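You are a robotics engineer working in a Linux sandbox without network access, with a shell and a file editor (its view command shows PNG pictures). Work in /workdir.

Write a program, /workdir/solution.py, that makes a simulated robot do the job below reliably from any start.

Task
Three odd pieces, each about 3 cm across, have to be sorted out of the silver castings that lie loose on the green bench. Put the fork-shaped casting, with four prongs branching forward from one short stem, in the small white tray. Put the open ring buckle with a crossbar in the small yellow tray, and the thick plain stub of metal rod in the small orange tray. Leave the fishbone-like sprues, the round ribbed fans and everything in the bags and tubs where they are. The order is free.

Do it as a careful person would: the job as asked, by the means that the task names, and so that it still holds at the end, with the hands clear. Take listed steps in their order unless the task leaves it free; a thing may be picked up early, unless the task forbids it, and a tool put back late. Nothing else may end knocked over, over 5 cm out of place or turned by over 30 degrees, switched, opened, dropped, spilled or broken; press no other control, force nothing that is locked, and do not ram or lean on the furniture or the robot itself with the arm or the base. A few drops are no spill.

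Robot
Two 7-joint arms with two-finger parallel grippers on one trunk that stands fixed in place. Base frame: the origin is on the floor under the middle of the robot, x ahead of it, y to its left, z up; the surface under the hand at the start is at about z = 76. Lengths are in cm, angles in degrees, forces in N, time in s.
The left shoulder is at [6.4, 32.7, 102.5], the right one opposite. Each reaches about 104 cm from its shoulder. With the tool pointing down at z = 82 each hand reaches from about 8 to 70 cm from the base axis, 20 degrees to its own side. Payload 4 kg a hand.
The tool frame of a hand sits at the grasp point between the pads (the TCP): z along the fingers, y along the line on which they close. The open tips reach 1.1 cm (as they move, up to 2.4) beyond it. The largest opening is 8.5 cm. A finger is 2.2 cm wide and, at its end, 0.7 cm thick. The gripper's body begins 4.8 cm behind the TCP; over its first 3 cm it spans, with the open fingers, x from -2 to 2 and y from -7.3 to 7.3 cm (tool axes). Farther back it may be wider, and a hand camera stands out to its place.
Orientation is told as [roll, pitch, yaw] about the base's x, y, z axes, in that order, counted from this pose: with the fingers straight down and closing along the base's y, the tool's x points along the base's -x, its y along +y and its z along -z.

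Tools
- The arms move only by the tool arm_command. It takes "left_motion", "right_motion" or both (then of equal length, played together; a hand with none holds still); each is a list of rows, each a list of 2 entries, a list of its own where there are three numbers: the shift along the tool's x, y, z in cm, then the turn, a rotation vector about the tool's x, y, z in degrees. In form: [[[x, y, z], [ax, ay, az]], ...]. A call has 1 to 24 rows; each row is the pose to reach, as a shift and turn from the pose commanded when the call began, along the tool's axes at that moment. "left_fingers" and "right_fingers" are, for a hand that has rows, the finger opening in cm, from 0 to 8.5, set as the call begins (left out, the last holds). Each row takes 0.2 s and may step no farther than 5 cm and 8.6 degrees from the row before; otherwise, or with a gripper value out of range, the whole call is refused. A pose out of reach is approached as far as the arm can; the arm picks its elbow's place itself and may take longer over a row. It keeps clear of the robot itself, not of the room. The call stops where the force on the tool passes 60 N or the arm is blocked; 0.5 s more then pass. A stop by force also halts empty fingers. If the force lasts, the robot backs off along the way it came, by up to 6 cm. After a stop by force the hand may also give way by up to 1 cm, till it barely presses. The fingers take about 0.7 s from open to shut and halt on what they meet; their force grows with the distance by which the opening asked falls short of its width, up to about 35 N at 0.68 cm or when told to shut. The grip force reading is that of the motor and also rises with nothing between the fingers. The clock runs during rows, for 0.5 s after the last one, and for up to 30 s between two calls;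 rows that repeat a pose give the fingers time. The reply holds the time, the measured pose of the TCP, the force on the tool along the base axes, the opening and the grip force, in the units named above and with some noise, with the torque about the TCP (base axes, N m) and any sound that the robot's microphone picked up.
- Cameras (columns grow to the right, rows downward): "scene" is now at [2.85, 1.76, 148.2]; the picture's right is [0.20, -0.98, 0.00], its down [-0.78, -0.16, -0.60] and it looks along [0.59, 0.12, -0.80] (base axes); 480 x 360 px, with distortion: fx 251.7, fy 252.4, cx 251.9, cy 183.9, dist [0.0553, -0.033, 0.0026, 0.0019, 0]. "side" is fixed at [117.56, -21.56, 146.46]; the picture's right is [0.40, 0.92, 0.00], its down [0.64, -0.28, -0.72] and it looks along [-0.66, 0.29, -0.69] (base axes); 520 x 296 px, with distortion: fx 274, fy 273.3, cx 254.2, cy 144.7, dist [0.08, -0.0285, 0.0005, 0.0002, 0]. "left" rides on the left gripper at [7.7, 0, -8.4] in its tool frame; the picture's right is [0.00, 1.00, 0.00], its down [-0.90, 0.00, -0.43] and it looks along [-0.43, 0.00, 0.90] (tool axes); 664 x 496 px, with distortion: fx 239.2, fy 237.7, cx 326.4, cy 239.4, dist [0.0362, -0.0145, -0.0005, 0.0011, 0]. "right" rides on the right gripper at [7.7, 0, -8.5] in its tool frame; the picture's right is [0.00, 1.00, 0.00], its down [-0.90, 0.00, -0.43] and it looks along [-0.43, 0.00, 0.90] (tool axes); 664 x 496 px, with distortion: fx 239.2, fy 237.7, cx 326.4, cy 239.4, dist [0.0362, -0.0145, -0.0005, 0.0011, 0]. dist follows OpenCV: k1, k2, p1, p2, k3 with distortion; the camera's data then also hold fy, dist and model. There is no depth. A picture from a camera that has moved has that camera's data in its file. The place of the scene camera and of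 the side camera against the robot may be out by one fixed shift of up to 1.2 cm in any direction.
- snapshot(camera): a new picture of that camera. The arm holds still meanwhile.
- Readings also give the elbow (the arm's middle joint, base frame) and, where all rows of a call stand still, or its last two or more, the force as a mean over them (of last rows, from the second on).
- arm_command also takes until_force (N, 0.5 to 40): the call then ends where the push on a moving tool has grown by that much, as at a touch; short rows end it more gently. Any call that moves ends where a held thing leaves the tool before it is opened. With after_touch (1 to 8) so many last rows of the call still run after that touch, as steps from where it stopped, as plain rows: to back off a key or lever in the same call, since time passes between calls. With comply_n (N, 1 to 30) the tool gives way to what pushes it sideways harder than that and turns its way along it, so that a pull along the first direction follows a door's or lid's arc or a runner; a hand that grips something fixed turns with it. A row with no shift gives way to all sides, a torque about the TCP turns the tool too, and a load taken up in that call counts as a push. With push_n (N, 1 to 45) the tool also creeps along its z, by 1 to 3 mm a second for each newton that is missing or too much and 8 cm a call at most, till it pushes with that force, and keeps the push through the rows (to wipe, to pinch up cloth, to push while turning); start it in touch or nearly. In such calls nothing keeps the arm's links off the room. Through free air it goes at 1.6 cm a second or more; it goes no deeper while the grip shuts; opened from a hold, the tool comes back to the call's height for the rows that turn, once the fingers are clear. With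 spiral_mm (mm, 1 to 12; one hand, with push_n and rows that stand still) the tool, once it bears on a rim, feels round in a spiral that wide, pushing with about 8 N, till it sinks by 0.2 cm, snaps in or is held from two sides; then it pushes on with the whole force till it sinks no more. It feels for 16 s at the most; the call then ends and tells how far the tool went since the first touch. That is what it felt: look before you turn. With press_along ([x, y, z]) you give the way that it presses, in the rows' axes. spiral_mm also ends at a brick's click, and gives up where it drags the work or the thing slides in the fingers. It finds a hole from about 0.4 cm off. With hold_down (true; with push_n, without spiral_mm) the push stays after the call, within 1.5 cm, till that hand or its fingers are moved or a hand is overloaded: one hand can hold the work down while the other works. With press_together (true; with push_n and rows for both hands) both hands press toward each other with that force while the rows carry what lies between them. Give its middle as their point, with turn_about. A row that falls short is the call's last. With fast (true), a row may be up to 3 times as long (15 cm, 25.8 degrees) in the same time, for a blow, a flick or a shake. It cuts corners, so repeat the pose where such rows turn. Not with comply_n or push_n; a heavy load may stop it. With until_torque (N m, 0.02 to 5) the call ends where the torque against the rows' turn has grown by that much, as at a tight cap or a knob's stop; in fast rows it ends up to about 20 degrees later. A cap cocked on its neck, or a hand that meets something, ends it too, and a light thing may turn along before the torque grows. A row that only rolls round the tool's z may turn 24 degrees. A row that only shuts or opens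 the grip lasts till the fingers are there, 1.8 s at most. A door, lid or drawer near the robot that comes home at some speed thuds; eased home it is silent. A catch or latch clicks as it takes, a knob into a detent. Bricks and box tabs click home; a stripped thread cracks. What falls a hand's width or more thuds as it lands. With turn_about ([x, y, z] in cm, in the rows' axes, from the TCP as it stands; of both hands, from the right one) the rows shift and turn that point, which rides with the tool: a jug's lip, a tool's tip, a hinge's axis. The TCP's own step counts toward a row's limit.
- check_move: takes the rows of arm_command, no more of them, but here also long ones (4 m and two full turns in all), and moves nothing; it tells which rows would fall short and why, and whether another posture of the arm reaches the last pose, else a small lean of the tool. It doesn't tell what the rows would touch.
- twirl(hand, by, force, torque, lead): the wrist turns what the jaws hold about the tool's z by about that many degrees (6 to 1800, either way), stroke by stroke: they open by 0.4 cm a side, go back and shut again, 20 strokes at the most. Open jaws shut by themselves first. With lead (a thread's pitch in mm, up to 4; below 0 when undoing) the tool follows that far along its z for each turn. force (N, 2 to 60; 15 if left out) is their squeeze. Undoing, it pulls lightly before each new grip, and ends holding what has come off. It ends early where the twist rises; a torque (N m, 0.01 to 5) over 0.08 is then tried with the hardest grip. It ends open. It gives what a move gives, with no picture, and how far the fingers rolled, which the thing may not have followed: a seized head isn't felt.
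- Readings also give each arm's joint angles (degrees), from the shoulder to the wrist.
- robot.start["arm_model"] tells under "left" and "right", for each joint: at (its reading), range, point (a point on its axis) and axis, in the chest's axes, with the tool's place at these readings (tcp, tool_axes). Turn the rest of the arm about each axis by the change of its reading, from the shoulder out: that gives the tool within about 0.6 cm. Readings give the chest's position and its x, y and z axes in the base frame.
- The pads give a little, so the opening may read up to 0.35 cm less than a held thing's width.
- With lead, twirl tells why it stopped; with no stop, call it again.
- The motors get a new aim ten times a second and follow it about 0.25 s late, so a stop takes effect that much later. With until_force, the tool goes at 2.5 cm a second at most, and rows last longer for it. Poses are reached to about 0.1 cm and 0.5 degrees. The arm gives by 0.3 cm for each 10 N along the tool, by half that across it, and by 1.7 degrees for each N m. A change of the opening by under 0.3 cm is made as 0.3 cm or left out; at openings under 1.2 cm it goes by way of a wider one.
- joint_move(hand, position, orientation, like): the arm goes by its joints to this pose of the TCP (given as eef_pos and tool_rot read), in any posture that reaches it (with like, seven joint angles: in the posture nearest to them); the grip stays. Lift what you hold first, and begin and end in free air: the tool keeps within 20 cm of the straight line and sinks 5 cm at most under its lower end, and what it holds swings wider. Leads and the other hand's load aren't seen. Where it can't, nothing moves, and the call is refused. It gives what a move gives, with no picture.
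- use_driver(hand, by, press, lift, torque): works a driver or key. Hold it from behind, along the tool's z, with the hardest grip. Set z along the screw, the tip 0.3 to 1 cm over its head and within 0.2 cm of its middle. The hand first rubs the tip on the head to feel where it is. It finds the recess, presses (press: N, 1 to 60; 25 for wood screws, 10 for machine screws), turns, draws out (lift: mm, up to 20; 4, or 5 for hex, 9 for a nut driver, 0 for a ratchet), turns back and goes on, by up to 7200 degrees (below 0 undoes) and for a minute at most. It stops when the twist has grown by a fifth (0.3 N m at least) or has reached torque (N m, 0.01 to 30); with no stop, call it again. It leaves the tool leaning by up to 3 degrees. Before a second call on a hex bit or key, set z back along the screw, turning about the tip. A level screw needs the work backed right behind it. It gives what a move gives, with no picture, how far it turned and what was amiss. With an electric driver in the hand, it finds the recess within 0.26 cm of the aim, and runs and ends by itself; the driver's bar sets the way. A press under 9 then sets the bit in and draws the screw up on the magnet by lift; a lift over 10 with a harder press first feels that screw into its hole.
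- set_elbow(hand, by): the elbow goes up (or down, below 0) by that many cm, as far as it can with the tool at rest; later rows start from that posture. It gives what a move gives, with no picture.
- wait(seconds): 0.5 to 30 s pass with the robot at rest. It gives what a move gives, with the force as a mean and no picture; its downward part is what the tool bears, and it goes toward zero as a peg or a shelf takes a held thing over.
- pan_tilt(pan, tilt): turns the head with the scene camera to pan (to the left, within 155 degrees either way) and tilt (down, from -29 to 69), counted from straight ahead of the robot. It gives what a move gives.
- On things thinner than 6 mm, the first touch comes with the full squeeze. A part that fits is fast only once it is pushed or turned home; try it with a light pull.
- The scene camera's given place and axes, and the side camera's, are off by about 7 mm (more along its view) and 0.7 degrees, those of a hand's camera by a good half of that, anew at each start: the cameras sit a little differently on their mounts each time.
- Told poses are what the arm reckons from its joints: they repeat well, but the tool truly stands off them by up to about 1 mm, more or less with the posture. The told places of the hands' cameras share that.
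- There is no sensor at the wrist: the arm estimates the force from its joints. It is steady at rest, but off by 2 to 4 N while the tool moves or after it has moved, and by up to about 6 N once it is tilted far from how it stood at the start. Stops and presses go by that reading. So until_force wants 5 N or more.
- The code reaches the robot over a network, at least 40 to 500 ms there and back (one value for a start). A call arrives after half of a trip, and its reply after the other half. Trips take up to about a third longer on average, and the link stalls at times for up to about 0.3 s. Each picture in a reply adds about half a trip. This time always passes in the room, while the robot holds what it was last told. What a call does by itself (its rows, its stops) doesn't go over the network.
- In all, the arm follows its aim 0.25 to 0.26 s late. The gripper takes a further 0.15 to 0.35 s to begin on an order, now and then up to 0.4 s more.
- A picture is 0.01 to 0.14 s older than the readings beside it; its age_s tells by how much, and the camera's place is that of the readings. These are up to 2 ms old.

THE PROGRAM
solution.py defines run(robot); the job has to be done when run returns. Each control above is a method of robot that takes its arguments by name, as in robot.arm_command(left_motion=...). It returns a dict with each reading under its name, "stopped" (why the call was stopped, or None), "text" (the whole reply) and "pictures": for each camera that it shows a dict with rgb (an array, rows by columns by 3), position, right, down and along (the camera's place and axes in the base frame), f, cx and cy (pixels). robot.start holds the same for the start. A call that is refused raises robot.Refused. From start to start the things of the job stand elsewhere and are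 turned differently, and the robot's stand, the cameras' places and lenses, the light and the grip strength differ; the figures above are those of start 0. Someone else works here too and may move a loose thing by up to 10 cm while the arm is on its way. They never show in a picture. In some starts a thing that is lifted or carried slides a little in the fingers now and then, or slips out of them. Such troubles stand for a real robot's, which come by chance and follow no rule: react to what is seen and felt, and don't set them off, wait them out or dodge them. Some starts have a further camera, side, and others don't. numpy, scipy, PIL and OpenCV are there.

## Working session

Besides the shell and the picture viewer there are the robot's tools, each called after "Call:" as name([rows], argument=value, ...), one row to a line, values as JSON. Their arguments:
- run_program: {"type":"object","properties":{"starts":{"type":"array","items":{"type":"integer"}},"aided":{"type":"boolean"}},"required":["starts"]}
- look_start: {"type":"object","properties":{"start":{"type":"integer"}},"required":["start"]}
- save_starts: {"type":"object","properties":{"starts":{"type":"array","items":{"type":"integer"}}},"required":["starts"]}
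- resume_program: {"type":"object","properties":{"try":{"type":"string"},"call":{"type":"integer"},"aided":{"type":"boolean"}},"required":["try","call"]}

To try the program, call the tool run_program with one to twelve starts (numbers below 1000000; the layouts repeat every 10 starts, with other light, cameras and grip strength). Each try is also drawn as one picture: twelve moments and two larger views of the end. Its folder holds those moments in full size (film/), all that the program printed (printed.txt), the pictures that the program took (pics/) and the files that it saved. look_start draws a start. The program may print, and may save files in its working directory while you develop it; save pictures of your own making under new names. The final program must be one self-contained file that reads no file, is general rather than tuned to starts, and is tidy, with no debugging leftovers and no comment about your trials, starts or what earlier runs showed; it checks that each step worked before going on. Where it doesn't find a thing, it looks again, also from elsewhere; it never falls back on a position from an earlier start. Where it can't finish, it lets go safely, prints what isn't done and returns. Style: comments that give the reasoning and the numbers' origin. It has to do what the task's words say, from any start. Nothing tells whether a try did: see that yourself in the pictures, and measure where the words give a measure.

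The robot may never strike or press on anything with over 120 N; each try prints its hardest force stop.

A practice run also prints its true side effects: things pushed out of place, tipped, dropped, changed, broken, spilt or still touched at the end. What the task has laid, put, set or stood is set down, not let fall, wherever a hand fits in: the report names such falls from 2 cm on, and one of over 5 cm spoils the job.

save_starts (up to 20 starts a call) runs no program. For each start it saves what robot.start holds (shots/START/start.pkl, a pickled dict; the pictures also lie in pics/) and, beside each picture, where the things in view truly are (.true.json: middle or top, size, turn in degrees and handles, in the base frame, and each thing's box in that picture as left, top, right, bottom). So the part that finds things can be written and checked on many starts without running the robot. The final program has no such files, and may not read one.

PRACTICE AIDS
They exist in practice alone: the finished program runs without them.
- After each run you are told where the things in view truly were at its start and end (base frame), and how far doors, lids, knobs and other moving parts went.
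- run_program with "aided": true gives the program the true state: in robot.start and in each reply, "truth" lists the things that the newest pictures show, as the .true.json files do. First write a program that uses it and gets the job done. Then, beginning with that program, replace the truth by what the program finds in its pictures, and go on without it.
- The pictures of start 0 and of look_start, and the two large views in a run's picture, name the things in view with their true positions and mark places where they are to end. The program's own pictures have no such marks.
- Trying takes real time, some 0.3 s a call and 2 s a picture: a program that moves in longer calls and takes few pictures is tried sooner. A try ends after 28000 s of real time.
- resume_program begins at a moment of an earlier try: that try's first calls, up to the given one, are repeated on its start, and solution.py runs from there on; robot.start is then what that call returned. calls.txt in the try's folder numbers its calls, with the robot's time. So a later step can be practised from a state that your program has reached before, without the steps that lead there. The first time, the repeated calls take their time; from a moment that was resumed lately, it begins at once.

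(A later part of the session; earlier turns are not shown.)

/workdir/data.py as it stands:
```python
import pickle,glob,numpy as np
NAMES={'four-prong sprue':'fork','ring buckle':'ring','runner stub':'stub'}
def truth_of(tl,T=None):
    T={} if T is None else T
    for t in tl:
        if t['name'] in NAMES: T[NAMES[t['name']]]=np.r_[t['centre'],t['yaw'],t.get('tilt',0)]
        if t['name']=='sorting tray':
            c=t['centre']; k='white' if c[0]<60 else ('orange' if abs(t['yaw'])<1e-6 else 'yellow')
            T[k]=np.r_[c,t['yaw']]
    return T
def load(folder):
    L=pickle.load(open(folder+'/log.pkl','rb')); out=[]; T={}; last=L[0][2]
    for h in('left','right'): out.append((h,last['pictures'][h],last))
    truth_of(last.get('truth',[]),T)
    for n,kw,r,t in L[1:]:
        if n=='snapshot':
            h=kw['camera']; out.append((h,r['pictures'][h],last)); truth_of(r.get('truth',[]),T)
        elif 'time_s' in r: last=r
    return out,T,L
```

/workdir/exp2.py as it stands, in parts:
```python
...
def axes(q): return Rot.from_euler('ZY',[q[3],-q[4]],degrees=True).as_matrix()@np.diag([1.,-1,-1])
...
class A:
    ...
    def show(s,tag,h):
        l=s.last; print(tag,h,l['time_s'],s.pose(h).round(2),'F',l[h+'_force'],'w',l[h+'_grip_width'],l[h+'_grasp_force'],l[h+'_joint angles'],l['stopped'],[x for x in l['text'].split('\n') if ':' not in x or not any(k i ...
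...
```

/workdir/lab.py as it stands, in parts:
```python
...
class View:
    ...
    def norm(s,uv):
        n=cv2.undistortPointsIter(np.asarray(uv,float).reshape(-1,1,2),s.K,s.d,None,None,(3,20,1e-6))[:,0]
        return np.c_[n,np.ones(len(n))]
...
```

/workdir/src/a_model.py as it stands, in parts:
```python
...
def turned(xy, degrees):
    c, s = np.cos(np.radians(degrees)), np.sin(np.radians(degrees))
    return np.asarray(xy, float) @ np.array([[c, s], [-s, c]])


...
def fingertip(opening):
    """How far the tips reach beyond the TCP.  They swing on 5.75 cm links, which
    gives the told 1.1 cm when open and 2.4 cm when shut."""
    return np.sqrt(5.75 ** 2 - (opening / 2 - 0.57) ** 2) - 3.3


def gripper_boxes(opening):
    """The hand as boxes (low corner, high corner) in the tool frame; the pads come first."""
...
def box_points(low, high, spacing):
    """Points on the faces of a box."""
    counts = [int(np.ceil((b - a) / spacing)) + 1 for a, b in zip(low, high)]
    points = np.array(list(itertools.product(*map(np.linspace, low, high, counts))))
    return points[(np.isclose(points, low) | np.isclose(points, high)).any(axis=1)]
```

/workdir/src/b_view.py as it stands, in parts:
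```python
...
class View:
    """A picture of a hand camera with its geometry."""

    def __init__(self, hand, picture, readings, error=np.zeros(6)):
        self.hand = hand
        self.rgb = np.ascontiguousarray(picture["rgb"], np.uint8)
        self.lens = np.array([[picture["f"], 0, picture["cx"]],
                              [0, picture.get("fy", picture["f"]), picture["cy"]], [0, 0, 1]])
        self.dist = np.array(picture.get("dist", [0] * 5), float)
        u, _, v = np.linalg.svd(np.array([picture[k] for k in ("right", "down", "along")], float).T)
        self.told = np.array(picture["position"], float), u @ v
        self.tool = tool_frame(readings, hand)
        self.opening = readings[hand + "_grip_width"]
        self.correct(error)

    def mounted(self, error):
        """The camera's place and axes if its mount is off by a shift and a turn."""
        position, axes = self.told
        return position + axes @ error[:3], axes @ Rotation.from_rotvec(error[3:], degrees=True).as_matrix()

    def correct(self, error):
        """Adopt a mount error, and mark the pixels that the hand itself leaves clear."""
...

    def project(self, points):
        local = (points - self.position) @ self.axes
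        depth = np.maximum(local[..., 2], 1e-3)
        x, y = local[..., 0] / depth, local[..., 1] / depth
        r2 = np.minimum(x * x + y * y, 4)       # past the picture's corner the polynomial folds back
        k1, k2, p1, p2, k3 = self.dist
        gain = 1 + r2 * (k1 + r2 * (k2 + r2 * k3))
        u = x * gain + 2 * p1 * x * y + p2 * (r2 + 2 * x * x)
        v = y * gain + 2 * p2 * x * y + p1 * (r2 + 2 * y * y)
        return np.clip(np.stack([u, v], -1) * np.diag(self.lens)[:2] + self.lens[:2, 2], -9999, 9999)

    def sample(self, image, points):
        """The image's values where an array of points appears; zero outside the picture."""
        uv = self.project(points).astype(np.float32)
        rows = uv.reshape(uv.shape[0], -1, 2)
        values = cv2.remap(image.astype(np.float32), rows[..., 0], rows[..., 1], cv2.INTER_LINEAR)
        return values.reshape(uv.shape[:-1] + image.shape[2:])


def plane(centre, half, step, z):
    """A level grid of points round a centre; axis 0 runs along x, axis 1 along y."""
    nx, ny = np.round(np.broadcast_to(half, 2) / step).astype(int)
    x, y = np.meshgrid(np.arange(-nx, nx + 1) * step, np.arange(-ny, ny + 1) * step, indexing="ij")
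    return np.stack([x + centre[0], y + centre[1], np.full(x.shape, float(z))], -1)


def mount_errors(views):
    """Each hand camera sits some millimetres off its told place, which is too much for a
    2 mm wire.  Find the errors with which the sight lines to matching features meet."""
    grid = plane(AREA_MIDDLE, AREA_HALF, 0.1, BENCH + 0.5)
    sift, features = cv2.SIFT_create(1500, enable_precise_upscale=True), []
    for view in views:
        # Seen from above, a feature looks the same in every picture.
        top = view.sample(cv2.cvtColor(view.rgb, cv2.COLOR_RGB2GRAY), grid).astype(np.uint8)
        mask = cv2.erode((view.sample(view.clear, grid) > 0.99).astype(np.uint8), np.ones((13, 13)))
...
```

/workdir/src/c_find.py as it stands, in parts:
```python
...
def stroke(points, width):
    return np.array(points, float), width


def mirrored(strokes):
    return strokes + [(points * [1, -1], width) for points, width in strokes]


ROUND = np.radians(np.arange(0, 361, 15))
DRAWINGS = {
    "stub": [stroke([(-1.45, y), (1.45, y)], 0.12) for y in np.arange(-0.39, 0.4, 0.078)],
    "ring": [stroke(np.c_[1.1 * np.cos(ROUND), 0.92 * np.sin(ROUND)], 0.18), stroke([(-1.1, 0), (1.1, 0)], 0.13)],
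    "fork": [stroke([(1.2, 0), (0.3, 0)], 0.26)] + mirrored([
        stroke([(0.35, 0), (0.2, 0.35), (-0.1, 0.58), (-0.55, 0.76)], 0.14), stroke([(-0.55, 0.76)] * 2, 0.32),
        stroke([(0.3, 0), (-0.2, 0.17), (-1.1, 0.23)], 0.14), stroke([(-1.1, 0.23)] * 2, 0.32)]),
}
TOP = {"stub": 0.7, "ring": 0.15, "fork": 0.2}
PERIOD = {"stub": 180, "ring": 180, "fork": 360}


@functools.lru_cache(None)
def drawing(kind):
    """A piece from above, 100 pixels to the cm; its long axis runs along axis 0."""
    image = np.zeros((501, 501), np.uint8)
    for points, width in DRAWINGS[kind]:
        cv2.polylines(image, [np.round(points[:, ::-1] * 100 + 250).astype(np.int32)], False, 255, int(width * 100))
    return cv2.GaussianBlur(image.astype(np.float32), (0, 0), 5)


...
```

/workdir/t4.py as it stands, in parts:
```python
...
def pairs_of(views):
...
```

View /workdir/view/a.png

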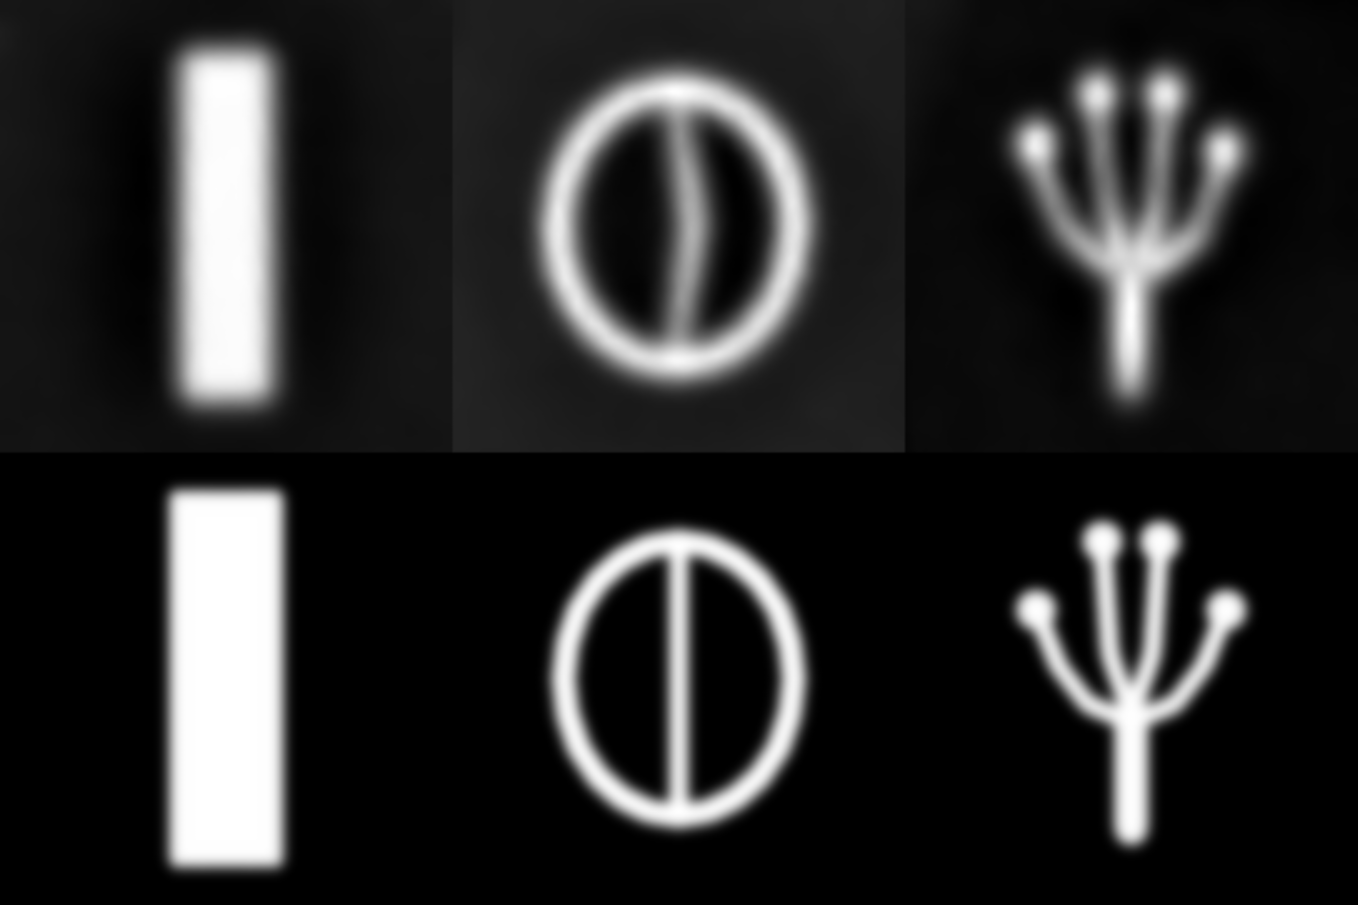

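```bash
cd /workdir; python3 - <<'E'
s=open('src/c_find.py').read()
a=s.index('DRAWINGS = {'); b=s.index('@functools')
s=s[:a]+'''DRAWINGS = {
    "stub": [stroke([(-1.4, y), (1.4, y)], 0.12) for y in np.linspace(-0.34, 0.34, 10)],
    "ring": [stroke(np.c_[1.09 * np.cos(ROUND), 0.95 * np.sin(ROUND)], 0.22), stroke([(-1.1, 0), (0, 0.13), (1.1, 0)], 0.14)],
    "fork": [stroke([(1.25, 0), (0.3, 0)], 0.22)] + mirrored([
        stroke([(0.35, 0), (0.2, 0.35), (-0.1, 0.58), (-0.63, 0.76)], 0.12), stroke([(-0.63, 0.76)] * 2, 0.34),
        stroke([(0.3, 0), (-0.2, 0.19), (-1.05, 0.27)], 0.12), stroke([(-1.05, 0.27)] * 2, 0.34)]),
}
TOP = {"stub": 0.65, "ring": 0.2, "fork": 0.2}


'''+s[b:]
s=s.replace("(0, 0), 5)","(0, 0), 7)")
open('src/c_find.py','w').write(s)
E
python3 t7.py
cat > t8.py <<'E'
import time,pickle
for f in('a_model','b_view','c_find'): exec(open(f'src/{f}.py').read())
from data import *
from t4 import pairs_of
np.set_printoptions(suppress=True,linewidth=200)
CAL=pickle.load(open('cal.pkl','rb')); OBS=pickle.load(open('obs.pkl','rb'))
def tips(views):
    v=views[0]; g=0
    for w in views:
        im=cv2.GaussianBlur(np.sqrt(w.rgb.astype(np.float32)),(0,0),.8)
        g=g+np.array([np.minimum(np.linalg.norm(cv2.Sobel(im,-1,*d),axis=2),8) for d in((1,0),(0,1))])
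    out=[]
    for sg in(-1,1):
        t=fingertip(v.opening); h=v.opening/2
        segs=[((1.1,h+.1,t),(1.1,h+.65,t),3),((1.0,h,t),(-1.0,h,t),1),((1.1,h+.75,t-.1),(1.1,h+.75,t-1.3),1)]
        du,dv=np.meshgrid(np.arange(-30,30,.25),np.arange(-30,30,.25)); sc=0
        for a,b,wt in segs:
            uv=v.project((np.linspace(a,b,12)*[1,sg,1])@v.tool[1].T+v.tool[0]); d=uv[-1]-uv[0]; n=abs(d[::-1])/np.linalg.norm(d)
            e=(g[0]*n[0]+g[1]*n[1]).astype(np.float32)
            sc=sc+sum(cv2.remap(e,(du+u).astype(np.float32),(dv+w).astype(np.float32),cv2.INTER_CUBIC) for u,w in uv)
        k=sc.argmax(); P=np.array([1.1,sg*(h+.375),t]); out.append((P,v.project(P@v.tool[1].T+v.tool[0])+[du.flat[k],dv.flat[k]],sc.max()/36/len(views)))
    return out
REF={}
for f in CAL:
    P,T,L=load(f); V=[View(*p) for p in P][:11 if '006' in f else 9]; pairs=pairs_of(V)
    def misses(x):
        error = dict(zip(HANDS, x[:12].reshape(2, 6))); out=[x[:12]/.4]
        for v in V: v.position,v.axes=v.mounted(error[v.hand])
        for i,j,a,b in pairs:
            a, b, base = a @ V[i].axes.T, b @ V[j].axes.T, V[j].position-V[i].position
            aa, ab = np.cross(base, a), np.cross(base, b)
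            out.append((aa * b).sum(1) / np.sqrt((aa ** 2 + ab ** 2).sum(1))/.008)
        for n,k,uv,X in OBS[f]: out.append((V[n].project(X)-uv)/.7)
        return np.concatenate(out)
    x=optimize.least_squares(misses,np.r_[CAL[f]['left'],CAL[f]['right']],loss='soft_l1').x
    REF[f]=dict(zip(HANDS,x.reshape(2,6)))
    for h in HANDS:
        W=[v for v in V if v.hand==h]
        for v in W: v.correct(REF[f][h])
        v=W[0]; o=[]
        for X,uv,sc in tips(W):
            o.append(np.r_[(uv-v.project(X@v.tool[1].T+v.tool[0])),sc].round(1))
        print(f[5:],h.ljust(5),REF[f][h].round(2),(REF[f][h]-CAL[f][h]).round(2),*o,v.opening)
pickle.dump(REF,open('ref.pkl','wb'))
E
python3 t8.py
```

```text
006_start20  stub n10 s0.99 m[-0.05 -0.07 -0.2 ] sd[0.1  0.09] ring n8 s0.95 m[0.04 0.   0.25] sd[0.05 0.13] fork n9 s0.94 m[ 0.06 -0.08 -1.11] sd[0.06 0.11]
006_start21  stub n10 s0.99 m[ 0.02 -0.1   0.2 ] sd[0.1  0.11] ring n9 s0.98 m[ 0.11 -0.02  0.67] sd[0.04 0.07] fork n9 s0.93 m[0.08 0.04 0.44] sd[0.08 0.07]
006_start22  stub n10 s0.99 m[-0.03  0.08  0.  ] sd[0.04 0.07] ring n9 s0.96 m[ 0.04 -0.   -0.44] sd[0.11 0.15] fork n7 s0.92 m[ 0.   -0.01 -0.86] sd[0.06 0.08]
006_start23  stub n9 s0.98 m[-0.04  0.08  0.  ] sd[0.1  0.16] ring n8 s0.96 m[ 0.02  0.06 -0.25] sd[0.03 0.14] fork n9 s0.93 m[0.04 0.09 0.44] sd[0.07 0.11]
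006_start24  stub n8 s0.99 m[ 0.05 -0.08  0.  ] sd[0.06 0.16] ring n7 s0.94 m[ 0.08 -0.19 -1.14] sd[0.1  0.15] fork n7 s0.93 m[ 0.11 -0.11  0.  ] sd[0.09 0.06]
006_start25  stub n9 s0.99 m[0.03 0.08 0.22] sd[0.05 0.05] ring n8 s0.97 m[ 0.08 -0.03  0.  ] sd[0.04 0.1 ] fork n9 s0.96 m[-0.01  0.05  0.44] sd[0.05 0.07]
006_start26  stub n8 s0.98 m[ 0.05 -0.16  0.  ] sd[0.07 0.05] ring n9 s0.96 m[ 0.09 -0.23 -0.22] sd[0.16 0.16] fork n9 s0.94 m[ 0.11 -0.1  -0.67] sd[0.1  0.09]
006_start27  stub n8 s0.98 m[-0.09  0.02  0.  ] sd[0.12 0.12] ring n8 s0.97 m[-0.01 -0.07  0.  ] sd[0.06 0.04] fork n7 s0.93 m[ 0.04 -0.09 -1.43] sd[0.09 0.09]
006_start28  stub n7 s0.98 m[-0.01 -0.12  0.  ] sd[0.07 0.08] ring n7 s0.95 m[ 0.11 -0.06 -0.57] sd[0.05 0.09] fork n8 s0.92 m[ 0.07  0.   -0.25] sd[0.05 0.05]
006_start29  stub n7 s0.98 m[0.1  0.06 0.  ] sd[0.05 0.04] ring n5 s0.94 m[ 0.15  0.02 -0.8 ] sd[0.11 0.09] fork n6 s0.95 m[ 0.14  0.   -1.33] sd[0.07 0.05]
004_start0  stub n8 s0.98 m[-0.08 -0.06 -0.25] sd[0.03 0.07] ring n8 s0.95 m[ 0.01 -0.1  -1.  ] sd[0.07 0.14] fork n6 s0.94 m[ 0.03 -0.01 -0.67] sd[0.03 0.05]
004_start3  stub n7 s0.98 m[0.03 0.02 0.  ] sd[0.06 0.1 ] ring n8 s0.96 m[ 0.12 -0.03 -0.75] sd[0.04 0.05] fork n5 s0.92 m[0.06 0.   0.4 ] sd[0.03 0.  ]
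006_start20 left  [-0.02  0.43 -0.33  0.08 -0.18 -0.13] [-0.03 -0.03 -0.01 -0.07  0.05 -0.05] [1.2 4.5 8.3] [-2.   5.5  7. ] 8.53
006_start20 right [ 0.45  0.   -0.34  0.55 -0.21  0.21] [-0.11  0.07 -0.04  0.06  0.17 -0.08] [2.2 6.8 8.4] [2.5 6.5 8.4] 8.53
006_start21 left  [ 0.24  0.4  -0.23 -0.27 -0.35 -0.03] [-0.02 -0.05 -0.03 -0.08  0.04 -0.04] [3.  4.5 8.2] [1.5 4.8 8. ] 8.5
006_start21 right [ 0.49  0.05  0.78 -0.03 -0.51 -0.34] [ 0.03  0.05 -0.08  0.03 -0.03 -0.08] [4.2 4.  8. ] [3.  4.5 8.5] 8.5
006_start22 left  [ 0.31 -0.31 -0.16 -0.   -0.2   0.02] [-0.04  0.03  0.08  0.08  0.03 -0.02] [-1.5  4.5  8.1] [1.8 5.2 7.5] 8.51
006_start22 right [-0.08  0.11 -0.34 -0.32  0.22  0.09] [-0.02 -0.01  0.12  0.02  0.07 -0.05] [-1.8  4.8  8. ] [0.  5.2 8.3] 8.51
006_start23 left  [ 0.22  0.49  0.89 -0.61  0.2   0.14] [-0.13  0.02 -0.08 -0.01  0.19  0.01] [3.2 4.8 8.4] [1.  5.8 7.6] 8.52
006_start23 right [-0.    0.29  0.24 -0.49 -0.05 -0.06] [-0.04 -0.04 -0.02 -0.09  0.08 -0.01] [4.2 2.2 8.1] [3.2 2.2 8.4] 8.52
006_start24 left  [-0.11  0.15 -0.3  -0.25  0.02  0.03] [ 0.04  0.27  0.29  0.39  0.02 -0.1 ] [5.  3.8 7.8] [6.  3.5 8. ] 8.53
006_start24 right [-0.05 -0.4   0.01 -0.14  0.12  0.01] [-0.07 -0.14  0.06 -0.16  0.01 -0.05] [-0.8  1.5  7.8] [-1.   1.8  8.5] 8.53
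006_start25 left  [ 0.14 -0.07  0.05 -0.09  0.08  0.14] [-0.03 -0.08 -0.02 -0.13  0.03  0.05] [-0.5  4.   8.7] [-0.8  4.   8.5] 8.53
006_start25 right [ 0.16 -0.01  0.11 -0.26  0.19  0.23] [ 0.02  0.03  0.05  0.02 -0.01 -0.04] [4.2 6.  7.8] [3.5 5.2 8.6] 8.53
006_start26 left  [ 0.21 -0.03  0.32 -0.08  0.13 -0.01] [ 0.17 -0.1   0.21 -0.12 -0.17 -0.07] [2.8 4.5 8.3] [5.2 3.  8.1] 8.52
006_start26 right [ 0.08  0.44  0.16 -0.07  0.23  0.12] [ 0.03 -0.14  0.12 -0.12 -0.12 -0.17] [-1.  3.  8.] [1.2 2.  8.2] 8.52
006_start27 left  [ 0.28 -0.05 -0.25  0.52  0.18  0.48] [ 0.01  0.13 -0.16  0.06 -0.01 -0.16] [0.8 7.2 8.6] [0.2 7.2 7.9] 8.5
006_start27 right [-0.06  0.4   0.44 -0.36  0.21 -0.25] [-0.07 -0.02 -0.12 -0.08  0.1  -0.02] [3.  4.2 7.7] [3.2 3.8 7.5] 8.5
006_start28 left  [ 0.08 -0.14  0.27  0.07  0.59 -0.46] [-0.03 -0.04  0.01 -0.08  0.08 -0.06] [-0.2  2.2  8.6] [-1.8  2.   7.7] 8.52
006_start28 right [-0.12 -0.05  1.33 -0.55  0.24 -0.14] [ 0.05 -0.04 -0.05 -0.07 -0.07 -0.13] [4.5 6.2 8. ] [3.8 4.8 8.3] 8.52
006_start29 left  [ 0.   -0.43 -0.41 -0.58  0.24 -0.02] [ 0.05  0.02  0.14  0.05 -0.05 -0.03] [-0.2  2.2  8.6] [0.2 2.8 8.4] 8.53
006_start29 right [-0.06  0.11 -0.27 -0.3  -0.17 -0.29] [ 0.01 -0.1   0.09 -0.13  0.   -0.12] [0.2 4.8 8.1] [0.2 4.5 8.8] 8.53
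004_start0 left  [ 0.64  0.38  0.55  0.14 -0.06 -0.04] [ 0.04  0.01  0.11  0.05 -0.06 -0.07] [2.5 4.2 8.4] [5.5 3.8 7.6] 8.52
004_start0 right [-0.1   0.3  -0.17  0.23  0.01  0.22] [-0.09  0.1   0.06  0.19  0.15 -0.03] [-1.   4.8  8.4] [-0.2  4.8  8.2] 8.52
004_start3 left  [ 0.13 -0.25 -0.07 -0.37 -0.23 -0.37] [-0.02  0.01  0.03 -0.02  0.03  0.03] [0.8 4.2 8.5] [-1.2  4.8  8.4] 8.53
004_start3 right [-0.09 -0.14 -0.63  0.03  0.02 -0.29] [-0.11  0.11  0.07  0.18  0.12  0.03] [1.5 4.8 8.1] [-1.2  5.2  7.9] 8.53
```

```bash
cd /workdir; python3 - <<'E'
s=open('src/b_view.py').read()
a=s.index('def mount_errors')
s=s[:a]+'''def matched_lines(views):
    """For each pair of views, the sight lines (in camera axes) to the features that both show."""
    grid = plane(AREA_MIDDLE, AREA_HALF, 0.1, BENCH + 0.5)
    sift, features = cv2.SIFT_create(1500), {}
    for view in views:
        # Seen from above, a feature looks the same in every picture.
        top = view.sample(cv2.cvtColor(view.rgb, cv2.COLOR_RGB2GRAY), grid).astype(np.uint8)
        mask = cv2.erode((view.sample(view.clear, grid) > 0.99).astype(np.uint8), np.ones((13, 13)))
        keys, looks = sift.detectAndCompute(top, mask)
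        if len(keys) > 5:
            # OpenCV's keypoints lie a quarter of a pixel too far right and down.
            places = grid[0, 0] + 0.1 * np.array([[k.pt[1] - 0.25, k.pt[0] - 0.25, 0] for k in keys])
            lines = (places - view.position) @ view.axes
            features[view] = places, looks, lines / np.linalg.norm(lines, axis=1, keepdims=True)
    pairs = []
    for one, two in itertools.combinations(features, 2):
        (places1, looks1, lines1), (places2, looks2, lines2) = features[one], features[two]
        near = (distance.cdist(places1, places2) < 3.5).astype(np.uint8)
        matches = [(m[0].queryIdx, m[0].trainIdx) for m in cv2.BFMatcher().knnMatch(looks1, looks2, 2, near)
                   if len(m) == 2 and m[0].distance < min(250, 0.7 * m[1].distance)]
        if len(matches) > 5:
            i, j = np.array(matches).T
            pairs.append((one, two, lines1[i], lines2[j]))
    return pairs


def seen_fingertips(views):
    """Both fingertips as (view, place, pixel), from pictures of one hand at one opening:
    summed over them, the fingers' edges stand out from the changing background."""
    edges = 0
    for view in views:
        smooth = cv2.GaussianBlur(np.sqrt(view.rgb.astype(np.float32)), (0, 0), 0.8)
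        edges += np.minimum([np.linalg.norm(cv2.Sobel(smooth, -1, *d), axis=2) for d in ((1, 0), (0, 1))], 8)
    view, found = views[0], []
    tip, half = fingertip(view.opening), view.opening / 2
    front = PAD - 0.25                          # the tip's corners look rounded
    outline = np.array([[(front, half + 0.1, tip), (front, half + 0.65, tip)],
                        [(front, half, tip), (-front, half, tip)],
                        [(PAD, half + 0.75, tip - 0.5), (PAD, half + 0.75, tip - 1.4)]])
    shifts = plane((0, 0), 12, 0.25, 0)[..., :2]
    for side in (-1, 1):
        lines, score = view.from_tool(outline * [1, side, 1]), 0
        for start, end in view.project(lines):
            normal = np.abs(end - start)[::-1] / np.linalg.norm(end - start)
            across = np.tensordot(normal, edges, 1).astype(np.float32)
            for pixel in np.linspace(start, end, 12):
                score += cv2.remap(across, (shifts + pixel).astype(np.float32), None, cv2.INTER_CUBIC)
        found.append((view, lines[0, 0], view.project(lines[0, 0]) + shifts.reshape(-1, 2)[score.argmax()]))
    return found


def calibrate(views):
    """Each hand camera sits some millimetres off its told place, too much for a 2 mm wire.
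    Find the mount errors with which sight lines to the same feature meet and the
    fingertips appear where they are, and correct the views by them."""
    pairs, tips = matched_lines(views), []

    def misses(errors):
        for view in views:
            view.mount(errors.reshape(2, 6)[HANDS.index(view.hand)])
        out = [errors / 0.4]                    # the told size of the errors, cm and degrees
        for one, two, a, b in pairs:
            a, b, base = a @ one.axes.T, b @ two.axes.T, two.position - one.position
            across_a, across_b, normal = np.cross(base, a), np.cross(base, b), np.cross(a, b)
            angle = (across_a * b).sum(1) / np.sqrt((across_a ** 2 + across_b ** 2).sum(1))
            height = one.position[2] + a[:, 2] * (across_b * normal).sum(1) / (normal ** 2).sum(1)
            # The arm's 1 mm makes 0.003 rad.  Angles say little about depth, but most
            # features belong to loose castings and so lie some 5 mm over the bench.
            out += [angle / 0.003, (height - BENCH - 0.5) / 0.8]
        # The fingers are what has to meet the piece, so they outweigh all features.
        out += [(view.project(place) - pixel) / 0.02 for view, place, pixel in tips]
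        return np.concatenate(out)

    def solve(guess):
        errors = optimize.least_squares(misses, guess, loss="soft_l1", ftol=1e-4).x
        misses(errors)
        return errors

    rough = solve(np.zeros(12))
    for hand in HANDS:
        tips += seen_fingertips([v for v in views if v.hand == hand and v.opening > OPEN - 0.1])
    return dict(zip(HANDS, solve(rough).reshape(2, 6)))
'''
a=s.index('        self.correct(error)'); b=s.index('    def project')
s=s[:a]+'''        self.mount(error)
        self.clear = self.uncovered()

    def mount(self, error):
        """Let the camera's mount be off by a shift and a turn in the camera's own axes."""
        position, axes = self.told
        self.position = position + axes @ error[:3]
        self.axes = axes @ Rotation.from_rotvec(error[3:], degrees=True).as_matrix()

    def from_tool(self, points):
        return points @ self.tool[1].T + self.tool[0]

    def uncovered(self):
        """The pixels that the hand itself leaves clear."""
        covered = np.zeros(self.rgb.shape[:2], np.uint8)
        for low, high in gripper_boxes(self.opening)[:-2]:
            outline = self.project(self.from_tool(box_points(low - 0.1, high + 0.1, 2.0)))
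            cv2.fillConvexPoly(covered, cv2.convexHull(outline.astype(np.int32)), 1)
        return covered == 0

'''+s[b:]
s=s.replace("error=np.zeros(6))","error)")
open('src/b_view.py','w').write(s)
E
cat > t9.py <<'E'
import time,pickle
for f in('a_model','b_view','c_find'): exec(open(f'src/{f}.py').read())
from data import *
np.set_printoptions(suppress=True,linewidth=200)
REF=pickle.load(open('ref.pkl','rb')); CAL={}
for f in REF:
    P,T,L=load(f); V=[View(*p,np.zeros(6)) for p in P][:11 if '006' in f else 9]; t=time.time()
    e=CAL[f]=calibrate(V)
    print(f[5:],round(time.time()-t,1),*[(e[h]-REF[f][h]).round(2) for h in HANDS],[(px-v.project(X)).round(1).tolist() for h in HANDS for v,X,px in seen_fingertips([v for v in V if v.hand==h])])
pickle.dump(CAL,open('cal.pkl','wb'))
E
python3 t9.py; python3 t7.py
```

```text
006_start20 8.8 [ 0.01 -0.29 -0.34 -0.49  0.02 -0.07] [-0.17 -0.31 -0.14 -0.52  0.28  0.21] [[-0.2, -0.8], [0.2, -0.5], [-0.2, -0.2], [0.0, 0.0]]
006_start21 8.4 [-0.17 -0.2  -0.27 -0.4   0.2   0.05] [-0.24 -0.17 -0.21 -0.35  0.4   0.09] [[-0.2, -0.2], [0.0, 0.5], [-0.2, -0.8], [0.0, -0.2]]
006_start22 8.1 [ 0.01 -0.12  0.04 -0.17 -0.02  0.04] [ 0.06 -0.13 -0.04 -0.2  -0.1  -0.07] [[0.0, 0.2], [0.0, 0.0], [-0.2, 0.2], [0.2, 0.5]]
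006_start23 8.2 [-0.1  -0.27 -0.24 -0.46  0.05  0.05] [-0.29 -0.06 -0.2  -0.18  0.47  0.  ] [[-0.2, -2.0], [0.2, 0.0], [-0.2, -0.8], [0.0, 0.0]]
006_start24 8.2 [-0.35 -0.01 -0.05  0.02  0.36  0.21] [ 0.05  0.04 -0.13  0.02 -0.02 -0.03] [[0.2, 0.0], [-0.2, 1.2], [0.0, -0.2], [0.2, 0.2]]
006_start25 10.3 [ 0.04 -0.14 -0.19 -0.27 -0.06  0.03] [-0.28 -0.23 -0.18 -0.42  0.42  0.17] [[-0.2, -0.2], [0.2, -0.2], [0.0, -0.8], [0.0, 0.0]]
006_start26 6.7 [-0.22 -0.01  0.01  0.03  0.2   0.14] [-0.05  0.03  0.01  0.04  0.15  0.18] [[0.2, 0.2], [0.0, 0.0], [0.0, 0.0], [-0.2, 0.0]]
006_start27 7.8 [-0.03 -0.37 -0.18 -0.51  0.04  0.12] [-0.24 -0.17 -0.14 -0.36  0.38  0.03] [[-0.2, -0.8], [0.2, -0.2], [-0.2, -1.0], [0.2, -0.5]]
006_start28 7.8 [ 0.08 -0.02 -0.23 -0.09 -0.13  0.07] [-0.24 -0.22 -0.13 -0.43  0.35  0.33] [[0.0, -0.2], [0.2, -0.5], [-0.5, -1.0], [0.0, -0.2]]
006_start29 8.8 [ 0.02  0.04 -0.05  0.06 -0.03  0.  ] [-0.01 -0.19 -0.15 -0.34  0.    0.09] [[0.2, 0.0], [-0.2, 0.0], [0.0, 0.0], [0.0, -0.2]]
004_start0 6.6 [-0.22 -0.04  0.01 -0.1   0.2   0.22] [ 0.07 -0.16 -0.08 -0.26 -0.13  0.11] [[0.0, 0.0], [0.0, 0.5], [0.0, 0.0], [0.0, 0.0]]
004_start3 6.7 [ 0.05 -0.23 -0.25 -0.36 -0.08  0.07] [-0.04 -0.3  -0.32 -0.6   0.1   0.06] [[-0.2, 0.0], [0.2, -0.5], [-0.5, -0.2], [0.5, 0.0]]
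006_start20  stub n10 s0.99 m[ 0.09 -0.05 -0.2 ] sd[0.2  0.18] ring n8 s0.95 m[ 0.09 -0.04  0.75] sd[0.1  0.11] fork n9 s0.94 m[ 0.2  -0.04 -1.11] sd[0.19 0.2 ]
006_start21  stub n10 s0.99 m[ 0.12 -0.02  0.2 ] sd[0.13 0.19] ring n9 s0.97 m[0.15 0.02 0.67] sd[0.13 0.19] fork n10 s0.93 m[ 0.14 -0.03  0.6 ] sd[0.09 0.12]
006_start22  stub n10 s0.99 m[-0.01  0.13  0.  ] sd[0.05 0.1 ] ring n9 s0.96 m[0.04 0.02 0.22] sd[0.07 0.09] fork n8 s0.93 m[-0.03  0.01 -0.5 ] sd[0.05 0.04]
006_start23  stub n9 s0.99 m[0.03 0.02 0.  ] sd[0.1  0.13] ring n8 s0.96 m[ 0.05  0.   -0.25] sd[0.08 0.11] fork n9 s0.93 m[0.14 0.13 0.44] sd[0.19 0.24]
006_start24  stub n8 s0.99 m[ 0.04 -0.07  0.  ] sd[0.09 0.1 ] ring n8 s0.94 m[ 0.11 -0.25 -0.75] sd[0.16 0.13] fork n7 s0.92 m[ 0.02 -0.02  0.57] sd[0.08 0.05]
006_start25  stub n9 s0.99 m[0.07 0.05 0.  ] sd[0.1 0.1] ring n8 s0.97 m[ 0.06 -0.08 -0.25] sd[0.08 0.11] fork n9 s0.95 m[0.05 0.06 0.  ] sd[0.11 0.2 ]
006_start26  stub n8 s0.98 m[ 0.04 -0.1   0.  ] sd[0.05 0.1 ] ring n9 s0.96 m[ 0.08 -0.14 -0.67] sd[0.08 0.1 ] fork n9 s0.95 m[ 0.12 -0.08 -0.44] sd[0.05 0.08]
006_start27  stub n8 s0.98 m[-0.04 -0.04  0.  ] sd[0.04 0.1 ] ring n8 s0.97 m[ 0.01 -0.02  0.  ] sd[0.06 0.17] fork n7 s0.94 m[ 0.05 -0.02 -1.14] sd[0.06 0.13]
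006_start28  stub n7 s0.98 m[ 0.1  -0.17  0.  ] sd[0.06 0.11] ring n6 s0.95 m[ 0.19 -0.12 -1.33] sd[0.12 0.07] fork n8 s0.92 m[ 0.1  -0.05 -0.5 ] sd[0.06 0.03]
006_start29  stub n7 s0.98 m[0.06 0.05 0.  ] sd[0.05 0.07] ring n5 s0.94 m[ 0.14  0.02 -1.2 ] sd[0.09 0.08] fork n6 s0.95 m[ 0.07  0.01 -0.67] sd[0.04 0.04]
004_start0  stub n8 s0.99 m[-0.12 -0.05 -0.25] sd[0.07 0.06] ring n8 s0.95 m[-0.01 -0.06 -1.  ] sd[0.09 0.11] fork n6 s0.94 m[ 0.02 -0.01 -1.67] sd[0.05 0.06]
004_start3  stub n7 s0.98 m[ 0.04 -0.04  0.  ] sd[0.05 0.05] ring n8 s0.96 m[ 0.17 -0.09 -1.  ] sd[0.2  0.14] fork n5 s0.92 m[0.1  0.03 0.4 ] sd[0.07 0.06]
```

```bash
cd /workdir; python3 - <<'E'
s=open('src/b_view.py').read()
a=s.index('def seen_fingertips')
s=s[:a]+'''def fingertip_misses(views):
    """By how many pixels the two fingertips miss their modelled places in one hand's pictures.
    Summed over the pictures, the fingers' edges stand out from the changing background."""
    edges = 0
    for view in views:
        smooth = cv2.GaussianBlur(np.sqrt(view.rgb.astype(np.float32)), (0, 0), 0.8)
        edges += np.minimum([np.linalg.norm(cv2.Sobel(smooth, -1, *d), axis=2) for d in ((1, 0), (0, 1))], 8)
    view, misses = views[0], []
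    tip, half = fingertip(view.opening), view.opening / 2
    front = PAD - FR                          # the tip's corners look rounded
    outline = np.array([[(front, half + 0.1, tip), (front, half + 0.65, tip)],
                        [(front, half, tip), (-front, half, tip)],
                        [(PAD, half + 0.75, tip - 0.5), (PAD, half + 0.75, tip - 1.4)]])
    shifts = plane((0, 0), 12, 0.25, 0)[..., :2]
    for side in (-1, 1):
        score = 0
        for start, end in view.project(view.from_tool(outline * [1, side, 1])):
            normal = np.abs(end - start)[::-1] / np.linalg.norm(end - start)
            across = np.tensordot(normal, edges, 1).astype(np.float32)
            for pixel in np.linspace(start, end, 12):
                score += cv2.remap(across, (shifts + pixel).astype(np.float32), None, cv2.INTER_CUBIC)
        misses.append(shifts.reshape(-1, 2)[score.argmax()])
    return np.array(misses)


def calibrate(views):
    """Each hand camera sits some millimetres off its told place, too much for a 2 mm wire.
    Find the mount errors with which sight lines to the same feature meet, and correct
    the views by them."""
    pairs = matched_lines(views)

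    def mount_all(errors):
        for view in views:
            view.mount(errors.reshape(2, 6)[HANDS.index(view.hand)])

    def misses(errors):
        mount_all(errors)
        out = [errors / 0.4]                    # the told size of the errors, cm and degrees
        for one, two, a, b in pairs:
            a, b, base = a @ one.axes.T, b @ two.axes.T, two.position - one.position
            across_a, across_b, normal = np.cross(base, a), np.cross(base, b), np.cross(a, b)
            angle = (across_a * b).sum(1) / np.sqrt((across_a ** 2 + across_b ** 2).sum(1))
            height = one.position[2] + a[:, 2] * (across_b * normal).sum(1) / (normal ** 2).sum(1)
            # The arm's 1 mm makes 0.003 rad.  Angles say little about depth, but most
            # features belong to loose castings and so lie some 5 mm over the bench.
            out += [angle / 0.003, (height - BENCH - 0.5) / 0.8]
        return np.concatenate(out)

    errors = optimize.least_squares(misses, np.zeros(12), loss="soft_l1", ftol=1e-4).x.reshape(2, 6)
    mount_all(errors)
    # What counts in the end is where a piece lies against the fingers, so shift each
    # camera by the last millimetre or two till its own fingertips appear in place.
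    for hand, error in zip(HANDS, errors):
        own = [view for view in views if view.hand == hand and view.opening > OPEN - 0.1]
        depth = (own[0].from_tool(np.array([PAD, 0, fingertip(OPEN)])) - own[0].position) @ own[0].axes[:, 2]
        error[:2] -= fingertip_misses(own).mean(axis=0) * depth / own[0].lens[0, 0]
    mount_all(errors)
    return dict(zip(HANDS, errors))
'''
open('src/b_view.py','w').write(s)
E
cat > t9.py <<'E'
import time,pickle
for f in('a_model','b_view','c_find'): exec(open(f'src/{f}.py').read())
from data import *
np.set_printoptions(suppress=True,linewidth=200)
REF=pickle.load(open('ref.pkl','rb')); CAL={}; FR=.25; M=[]; D=[]
for f in REF:
    P,T,L=load(f); V=[View(*p,REF[f][p[0]]) for p in P][:11 if '006' in f else 9]; t=time.time()
    m=[fingertip_misses([v for v in V if v.hand==h]).ravel() for h in HANDS]; M+=m
    V=[View(*p,np.zeros(6)) for p in P][:11 if '006' in f else 9]
    e=CAL[f]=calibrate(V); D+=[(e[h]-REF[f][h]) for h in HANDS]
    print(f[5:],round(time.time()-t,1),*m,*[(e[h]-REF[f][h]).round(2) for h in HANDS],*[fingertip_misses([v for v in V if v.hand==h]).ravel() for h in HANDS])
print(np.mean(M,0),np.std(M,0),np.mean(D,0).round(2),np.std(D,0).round(2))
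pickle.dump(CAL,open('cal.pkl','wb'))
E
python3 t9.py
```

```text
006_start20 7.0 [ 2.25  2.5  -3.    3.  ] [3.25 4.   1.25 3.25] [ 0.03 -0.13  0.    0.06 -0.06 -0.  ] [-0.07 -0.18  0.01 -0.05 -0.22  0.04] [ 2.5  -0.75 -2.25  0.5 ] [ 0.75  0.5  -1.25 -0.25]
006_start21 6.2 [4.5 1.5 0.5 2. ] [5.5  1.75 1.75 1.  ] [-0.12 -0.07  0.04  0.07 -0.03  0.01] [-0.18 -0.05  0.07 -0.04  0.05  0.08] [ 2.25 -0.25 -2.5   0.25] [ 2.5   0.   -2.75  0.  ]
006_start22 4.4 [-0.25  2.25  0.    2.  ] [-0.5   1.75 -1.    2.5 ] [ 0.02 -0.12 -0.03 -0.08 -0.04  0.05] [ 0.05 -0.09 -0.08  0.06 -0.03  0.07] [-0.5  0.   0.5  0. ] [-0.5  -0.25  0.25  0.5 ]
006_start23 5.7 [ 4.5   2.   -0.25  3.25] [ 5.5  -0.25  2.   -0.25] [-0.06 -0.11  0.1   0.01 -0.17  0.  ] [-0.17  0.01  0.06 -0.02 -0.06 -0.  ] [ 3.25 -1.   -3.25  0.5 ] [ 2.25 -0.5  -2.25  0.  ]
006_start24 6.1 [6.25 1.5  5.   0.75] [ 0.   -1.5  -1.75 -1.  ] [-0.28 -0.12 -0.25 -0.32 -0.    0.1 ] [ 0.07  0.09 -0.09  0.23 -0.09  0.05] [-1.25  0.    1.25  1.  ] [ 0.5  -0.25 -0.25  0.25]
006_start25 5.9 [ 1.    1.   -2.    1.25] [5.75 2.75 2.5  1.75] [ 0.03 -0.03  0.02  0.07 -0.03 -0.05] [-0.19 -0.13 -0.05 -0.03  0.    0.02] [ 1.75  0.   -1.5   0.25] [ 1.    0.25 -1.    0.5 ]
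006_start26 4.4 [4.  1.5 4.  0. ] [ 0.25 -0.25  0.5  -1.  ] [-0.24 -0.06 -0.15 -0.    0.25  0.01] [-0.05  0.03  0.03  0.01  0.17  0.1 ] [-1.25  0.25  1.5  -0.5 ] [ 0.25  0.   -0.25 -0.25]
006_start27 4.4 [ 2.25  4.75 -0.75  4.25] [4.5  1.25 2.   1.25] [-0.02 -0.22  0.16 -0.17  0.01  0.17] [-0.15 -0.05  0.13  0.03 -0.02  0.02] [ 2.75 -0.25 -2.75  0.25] [ 2.25 -0.5  -2.5   0.  ]
006_start28 5.0 [ 1.   -0.75 -2.75 -1.  ] [5.75 3.25 2.5  1.75] [ 0.06  0.05  0.    0.04 -0.07  0.04] [-0.17 -0.09  0.05  0.07 -0.01  0.13] [ 2.    0.25 -2.   -0.25] [ 1.75  0.25 -2.   -0.5 ]
006_start29 5.3 [ 0.5  -0.75 -0.75 -0.75] [ 1.25  2.   -1.    1.75] [ 0.   -0.   -0.13 -0.07  0.03  0.  ] [-0.   -0.09 -0.09  0.06 -0.02  0.09] [-0.5  0.   0.5  0. ] [ 0.5  0.  -0.5  0. ]
004_start0 4.9 [4.25 1.   4.25 0.25] [ 0.    2.   -1.5   1.75] [-0.19 -0.05 -0.09 -0.06  0.06  0.08] [ 0.08 -0.12 -0.   -0.1  -0.18  0.03] [-0.75  0.25  1.    0.25] [ 0.5   0.25 -0.75 -0.25]
004_start3 5.0 [ 1.5   2.25 -2.75  1.75] [ 2.75  2.   -2.25  2.  ] [ 0.04 -0.1  -0.03  0.04 -0.06 -0.04] [ 0.   -0.14 -0.05 -0.15 -0.05  0.01] [ 1.75  0.25 -1.75 -0.5 ] [ 2.  0. -2.  0.]
[2.73958333 1.5625     0.27083333 1.3125    ] [2.18955756 1.44922752 2.27865625 1.42567601] [-0.06 -0.07 -0.02 -0.01 -0.02  0.04] [0.1  0.07 0.09 0.1  0.1  0.05]
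```

```bash
cd /workdir; sed -i 's/front = PAD - FR                          #/front = PAD - 0.33                          #/' src/b_view.py; python3 t9.py | tail -1
cat > t10.py <<'E'
import time,pickle
for f in('a_model','b_view','c_find'): exec(open(f'src/{f}.py').read())
from data import *
np.set_printoptions(suppress=True,linewidth=220,precision=2)
CAL=pickle.load(open('cal.pkl','rb'))
for f in CAL:
    P,T,L=load(f); V=[View(*p,CAL[f][p[0]]) for p in P][:11 if '006' in f else 9]
    if '004' in f: T=truth_of(L[0][2]['truth'])
    for h,n in(('right',3),('left',7 if '006' in f else 6)):
        v=V[n]; im=cv2.GaussianBlur(v.rgb.astype(np.float32),(0,0),1)+4
        ab=np.dstack([np.log(im[...,1]/im[...,0]),np.log(im[...,2]/im[...,1]),np.log(im[...,1])])
        g=plane(AREA_MIDDLE,AREA_HALF,1,76); q=v.sample(ab,g)[v.sample(v.clear,g)>.99]; b=q[(q[:,0]>.3)&(q[:,1]>-.3)]
        o=[np.median(b,0),np.percentile(b[:,0],[5,95]),np.percentile(b[:,1],[5,95])]
        for k in('white','yellow','orange'):
            g=plane((0,0),(5,3),.5,79); g[...,:2]=turned(g[...,:2],T[k][3])+T[k][:2]
            q=v.sample(ab,g)[v.sample(v.clear,g)>.99]
            o.append(np.median(q,0) if len(q)>20 else '-')
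        print(f[9:],h[0],*o)
E
python3 t10.py
```

```text
[2.67708333 1.625      0.07291667 0.52083333] [1.99149123 2.13478141 2.29410382 1.4140601 ] [-0.06 -0.05 -0.02 -0.01 -0.02  0.04] [0.1  0.08 0.09 0.1  0.1  0.05]
start20 r [ 0.56 -0.13  4.72] [0.41 0.64] [-0.23 -0.09] [-0.05 -0.12  5.28] - -
start20 l [ 0.58 -0.09  4.9 ] [0.39 0.66] [-0.19 -0.05] [-0.02 -0.08  5.51] - -
start21 r [ 0.58 -0.05  4.71] [0.43 0.66] [-0.15 -0.01] [-0.03 -0.05  5.26] - -
start21 l [ 0.64 -0.01  4.73] [0.35 0.73] [-0.12  0.02] [ 0.03 -0.02  5.35] - [-0.58 -0.8   4.77]
start22 r [ 0.66 -0.    4.7 ] [0.39 0.74] [-0.1   0.03] [ 0.05 -0.01  5.25] [-0.12 -0.88  5.29] [-0.57 -0.78  4.81]
start22 l [ 0.66 -0.    4.79] [0.35 0.74] [-0.21  0.03] [ 0.05 -0.01  5.39] [-0.12 -0.89  5.33] [-0.59 -0.84  4.75]
start23 r [ 0.62 -0.03  4.84] [0.38 0.71] [-0.13  0.01] [ 0.01 -0.03  5.38] - -
start23 l [ 0.55 -0.06  4.66] [0.41 0.63] [-0.15 -0.03] [-0.07 -0.07  5.29] - -
start24 r [ 0.62 -0.05  4.69] [0.36 0.7 ] [-0.14 -0.  ] [ 0.   -0.04  5.35] - -
start24 l [ 0.63 -0.02  4.77] [0.33 0.7 ] [-0.13  0.01] [ 0.01 -0.03  5.31] - -
start25 r [ 0.54 -0.07  4.92] [0.41 0.61] [-0.17 -0.03] [-0.06 -0.07  5.41] [-0.08 -1.05  5.47] [-0.53 -0.82  5.03]
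start25 l [ 0.62 -0.03  5.04] [0.33 0.69] [-0.13  0.  ] [ 0.   -0.    5.55] [-0.06 -0.88  5.5 ] [-0.62 -0.86  4.92]
start26 r [ 0.6  -0.08  4.64] [0.4  0.68] [-0.18 -0.04] [-0.01 -0.08  5.12] [-0.18 -0.96  5.21] [-0.6  -0.8   4.75]
start26 l [ 0.6  -0.08  4.69] [0.37 0.68] [-0.18 -0.05] [-0.01 -0.08  5.3 ] [-0.18 -1.2   5.2 ] [-0.63 -0.91  4.71]
start27 r [ 0.64 -0.04  4.53] [0.39 0.73] [-0.13  0.  ] [ 0.02 -0.04  5.06] [-0.16 -1.08  5.1 ] [-0.6  -0.78  4.65]
start27 l [0.68 0.01 4.53] [0.35 0.77] [-0.23  0.06] [0.05 0.01 5.15] [-0.13 -1.07  5.07] [-0.59 -0.83  4.53]
start28 r [ 0.58 -0.08  4.71] [0.41 0.67] [-0.17 -0.03] [-0.02 -0.07  5.3 ] - -
start28 l [ 0.62 -0.07  4.82] [0.4 0.7] [-0.16 -0.04] [ 0.01 -0.07  5.35] - -
numpy/_core/fromnumeric.py:3860: RuntimeWarning: Mean of empty slice.
  return _methods._mean(a, axis=axis, dtype=dtype,
numpy/_core/_methods.py:136: RuntimeWarning: invalid value encountered in divide
  ret = um.true_divide(
Traceback (most recent call last):
  File "/workdir/t10.py", line 13, in <module>
    o=[np.median(b,0),np.percentile(b[:,0],[5,95]),np.percentile(b[:,1],[5,95])]
                      ~~~~~~~~~~~~~^^^^^^^^^^^^^^^
IndexError: index -1 is out of bounds for axis 0 with size 0
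```

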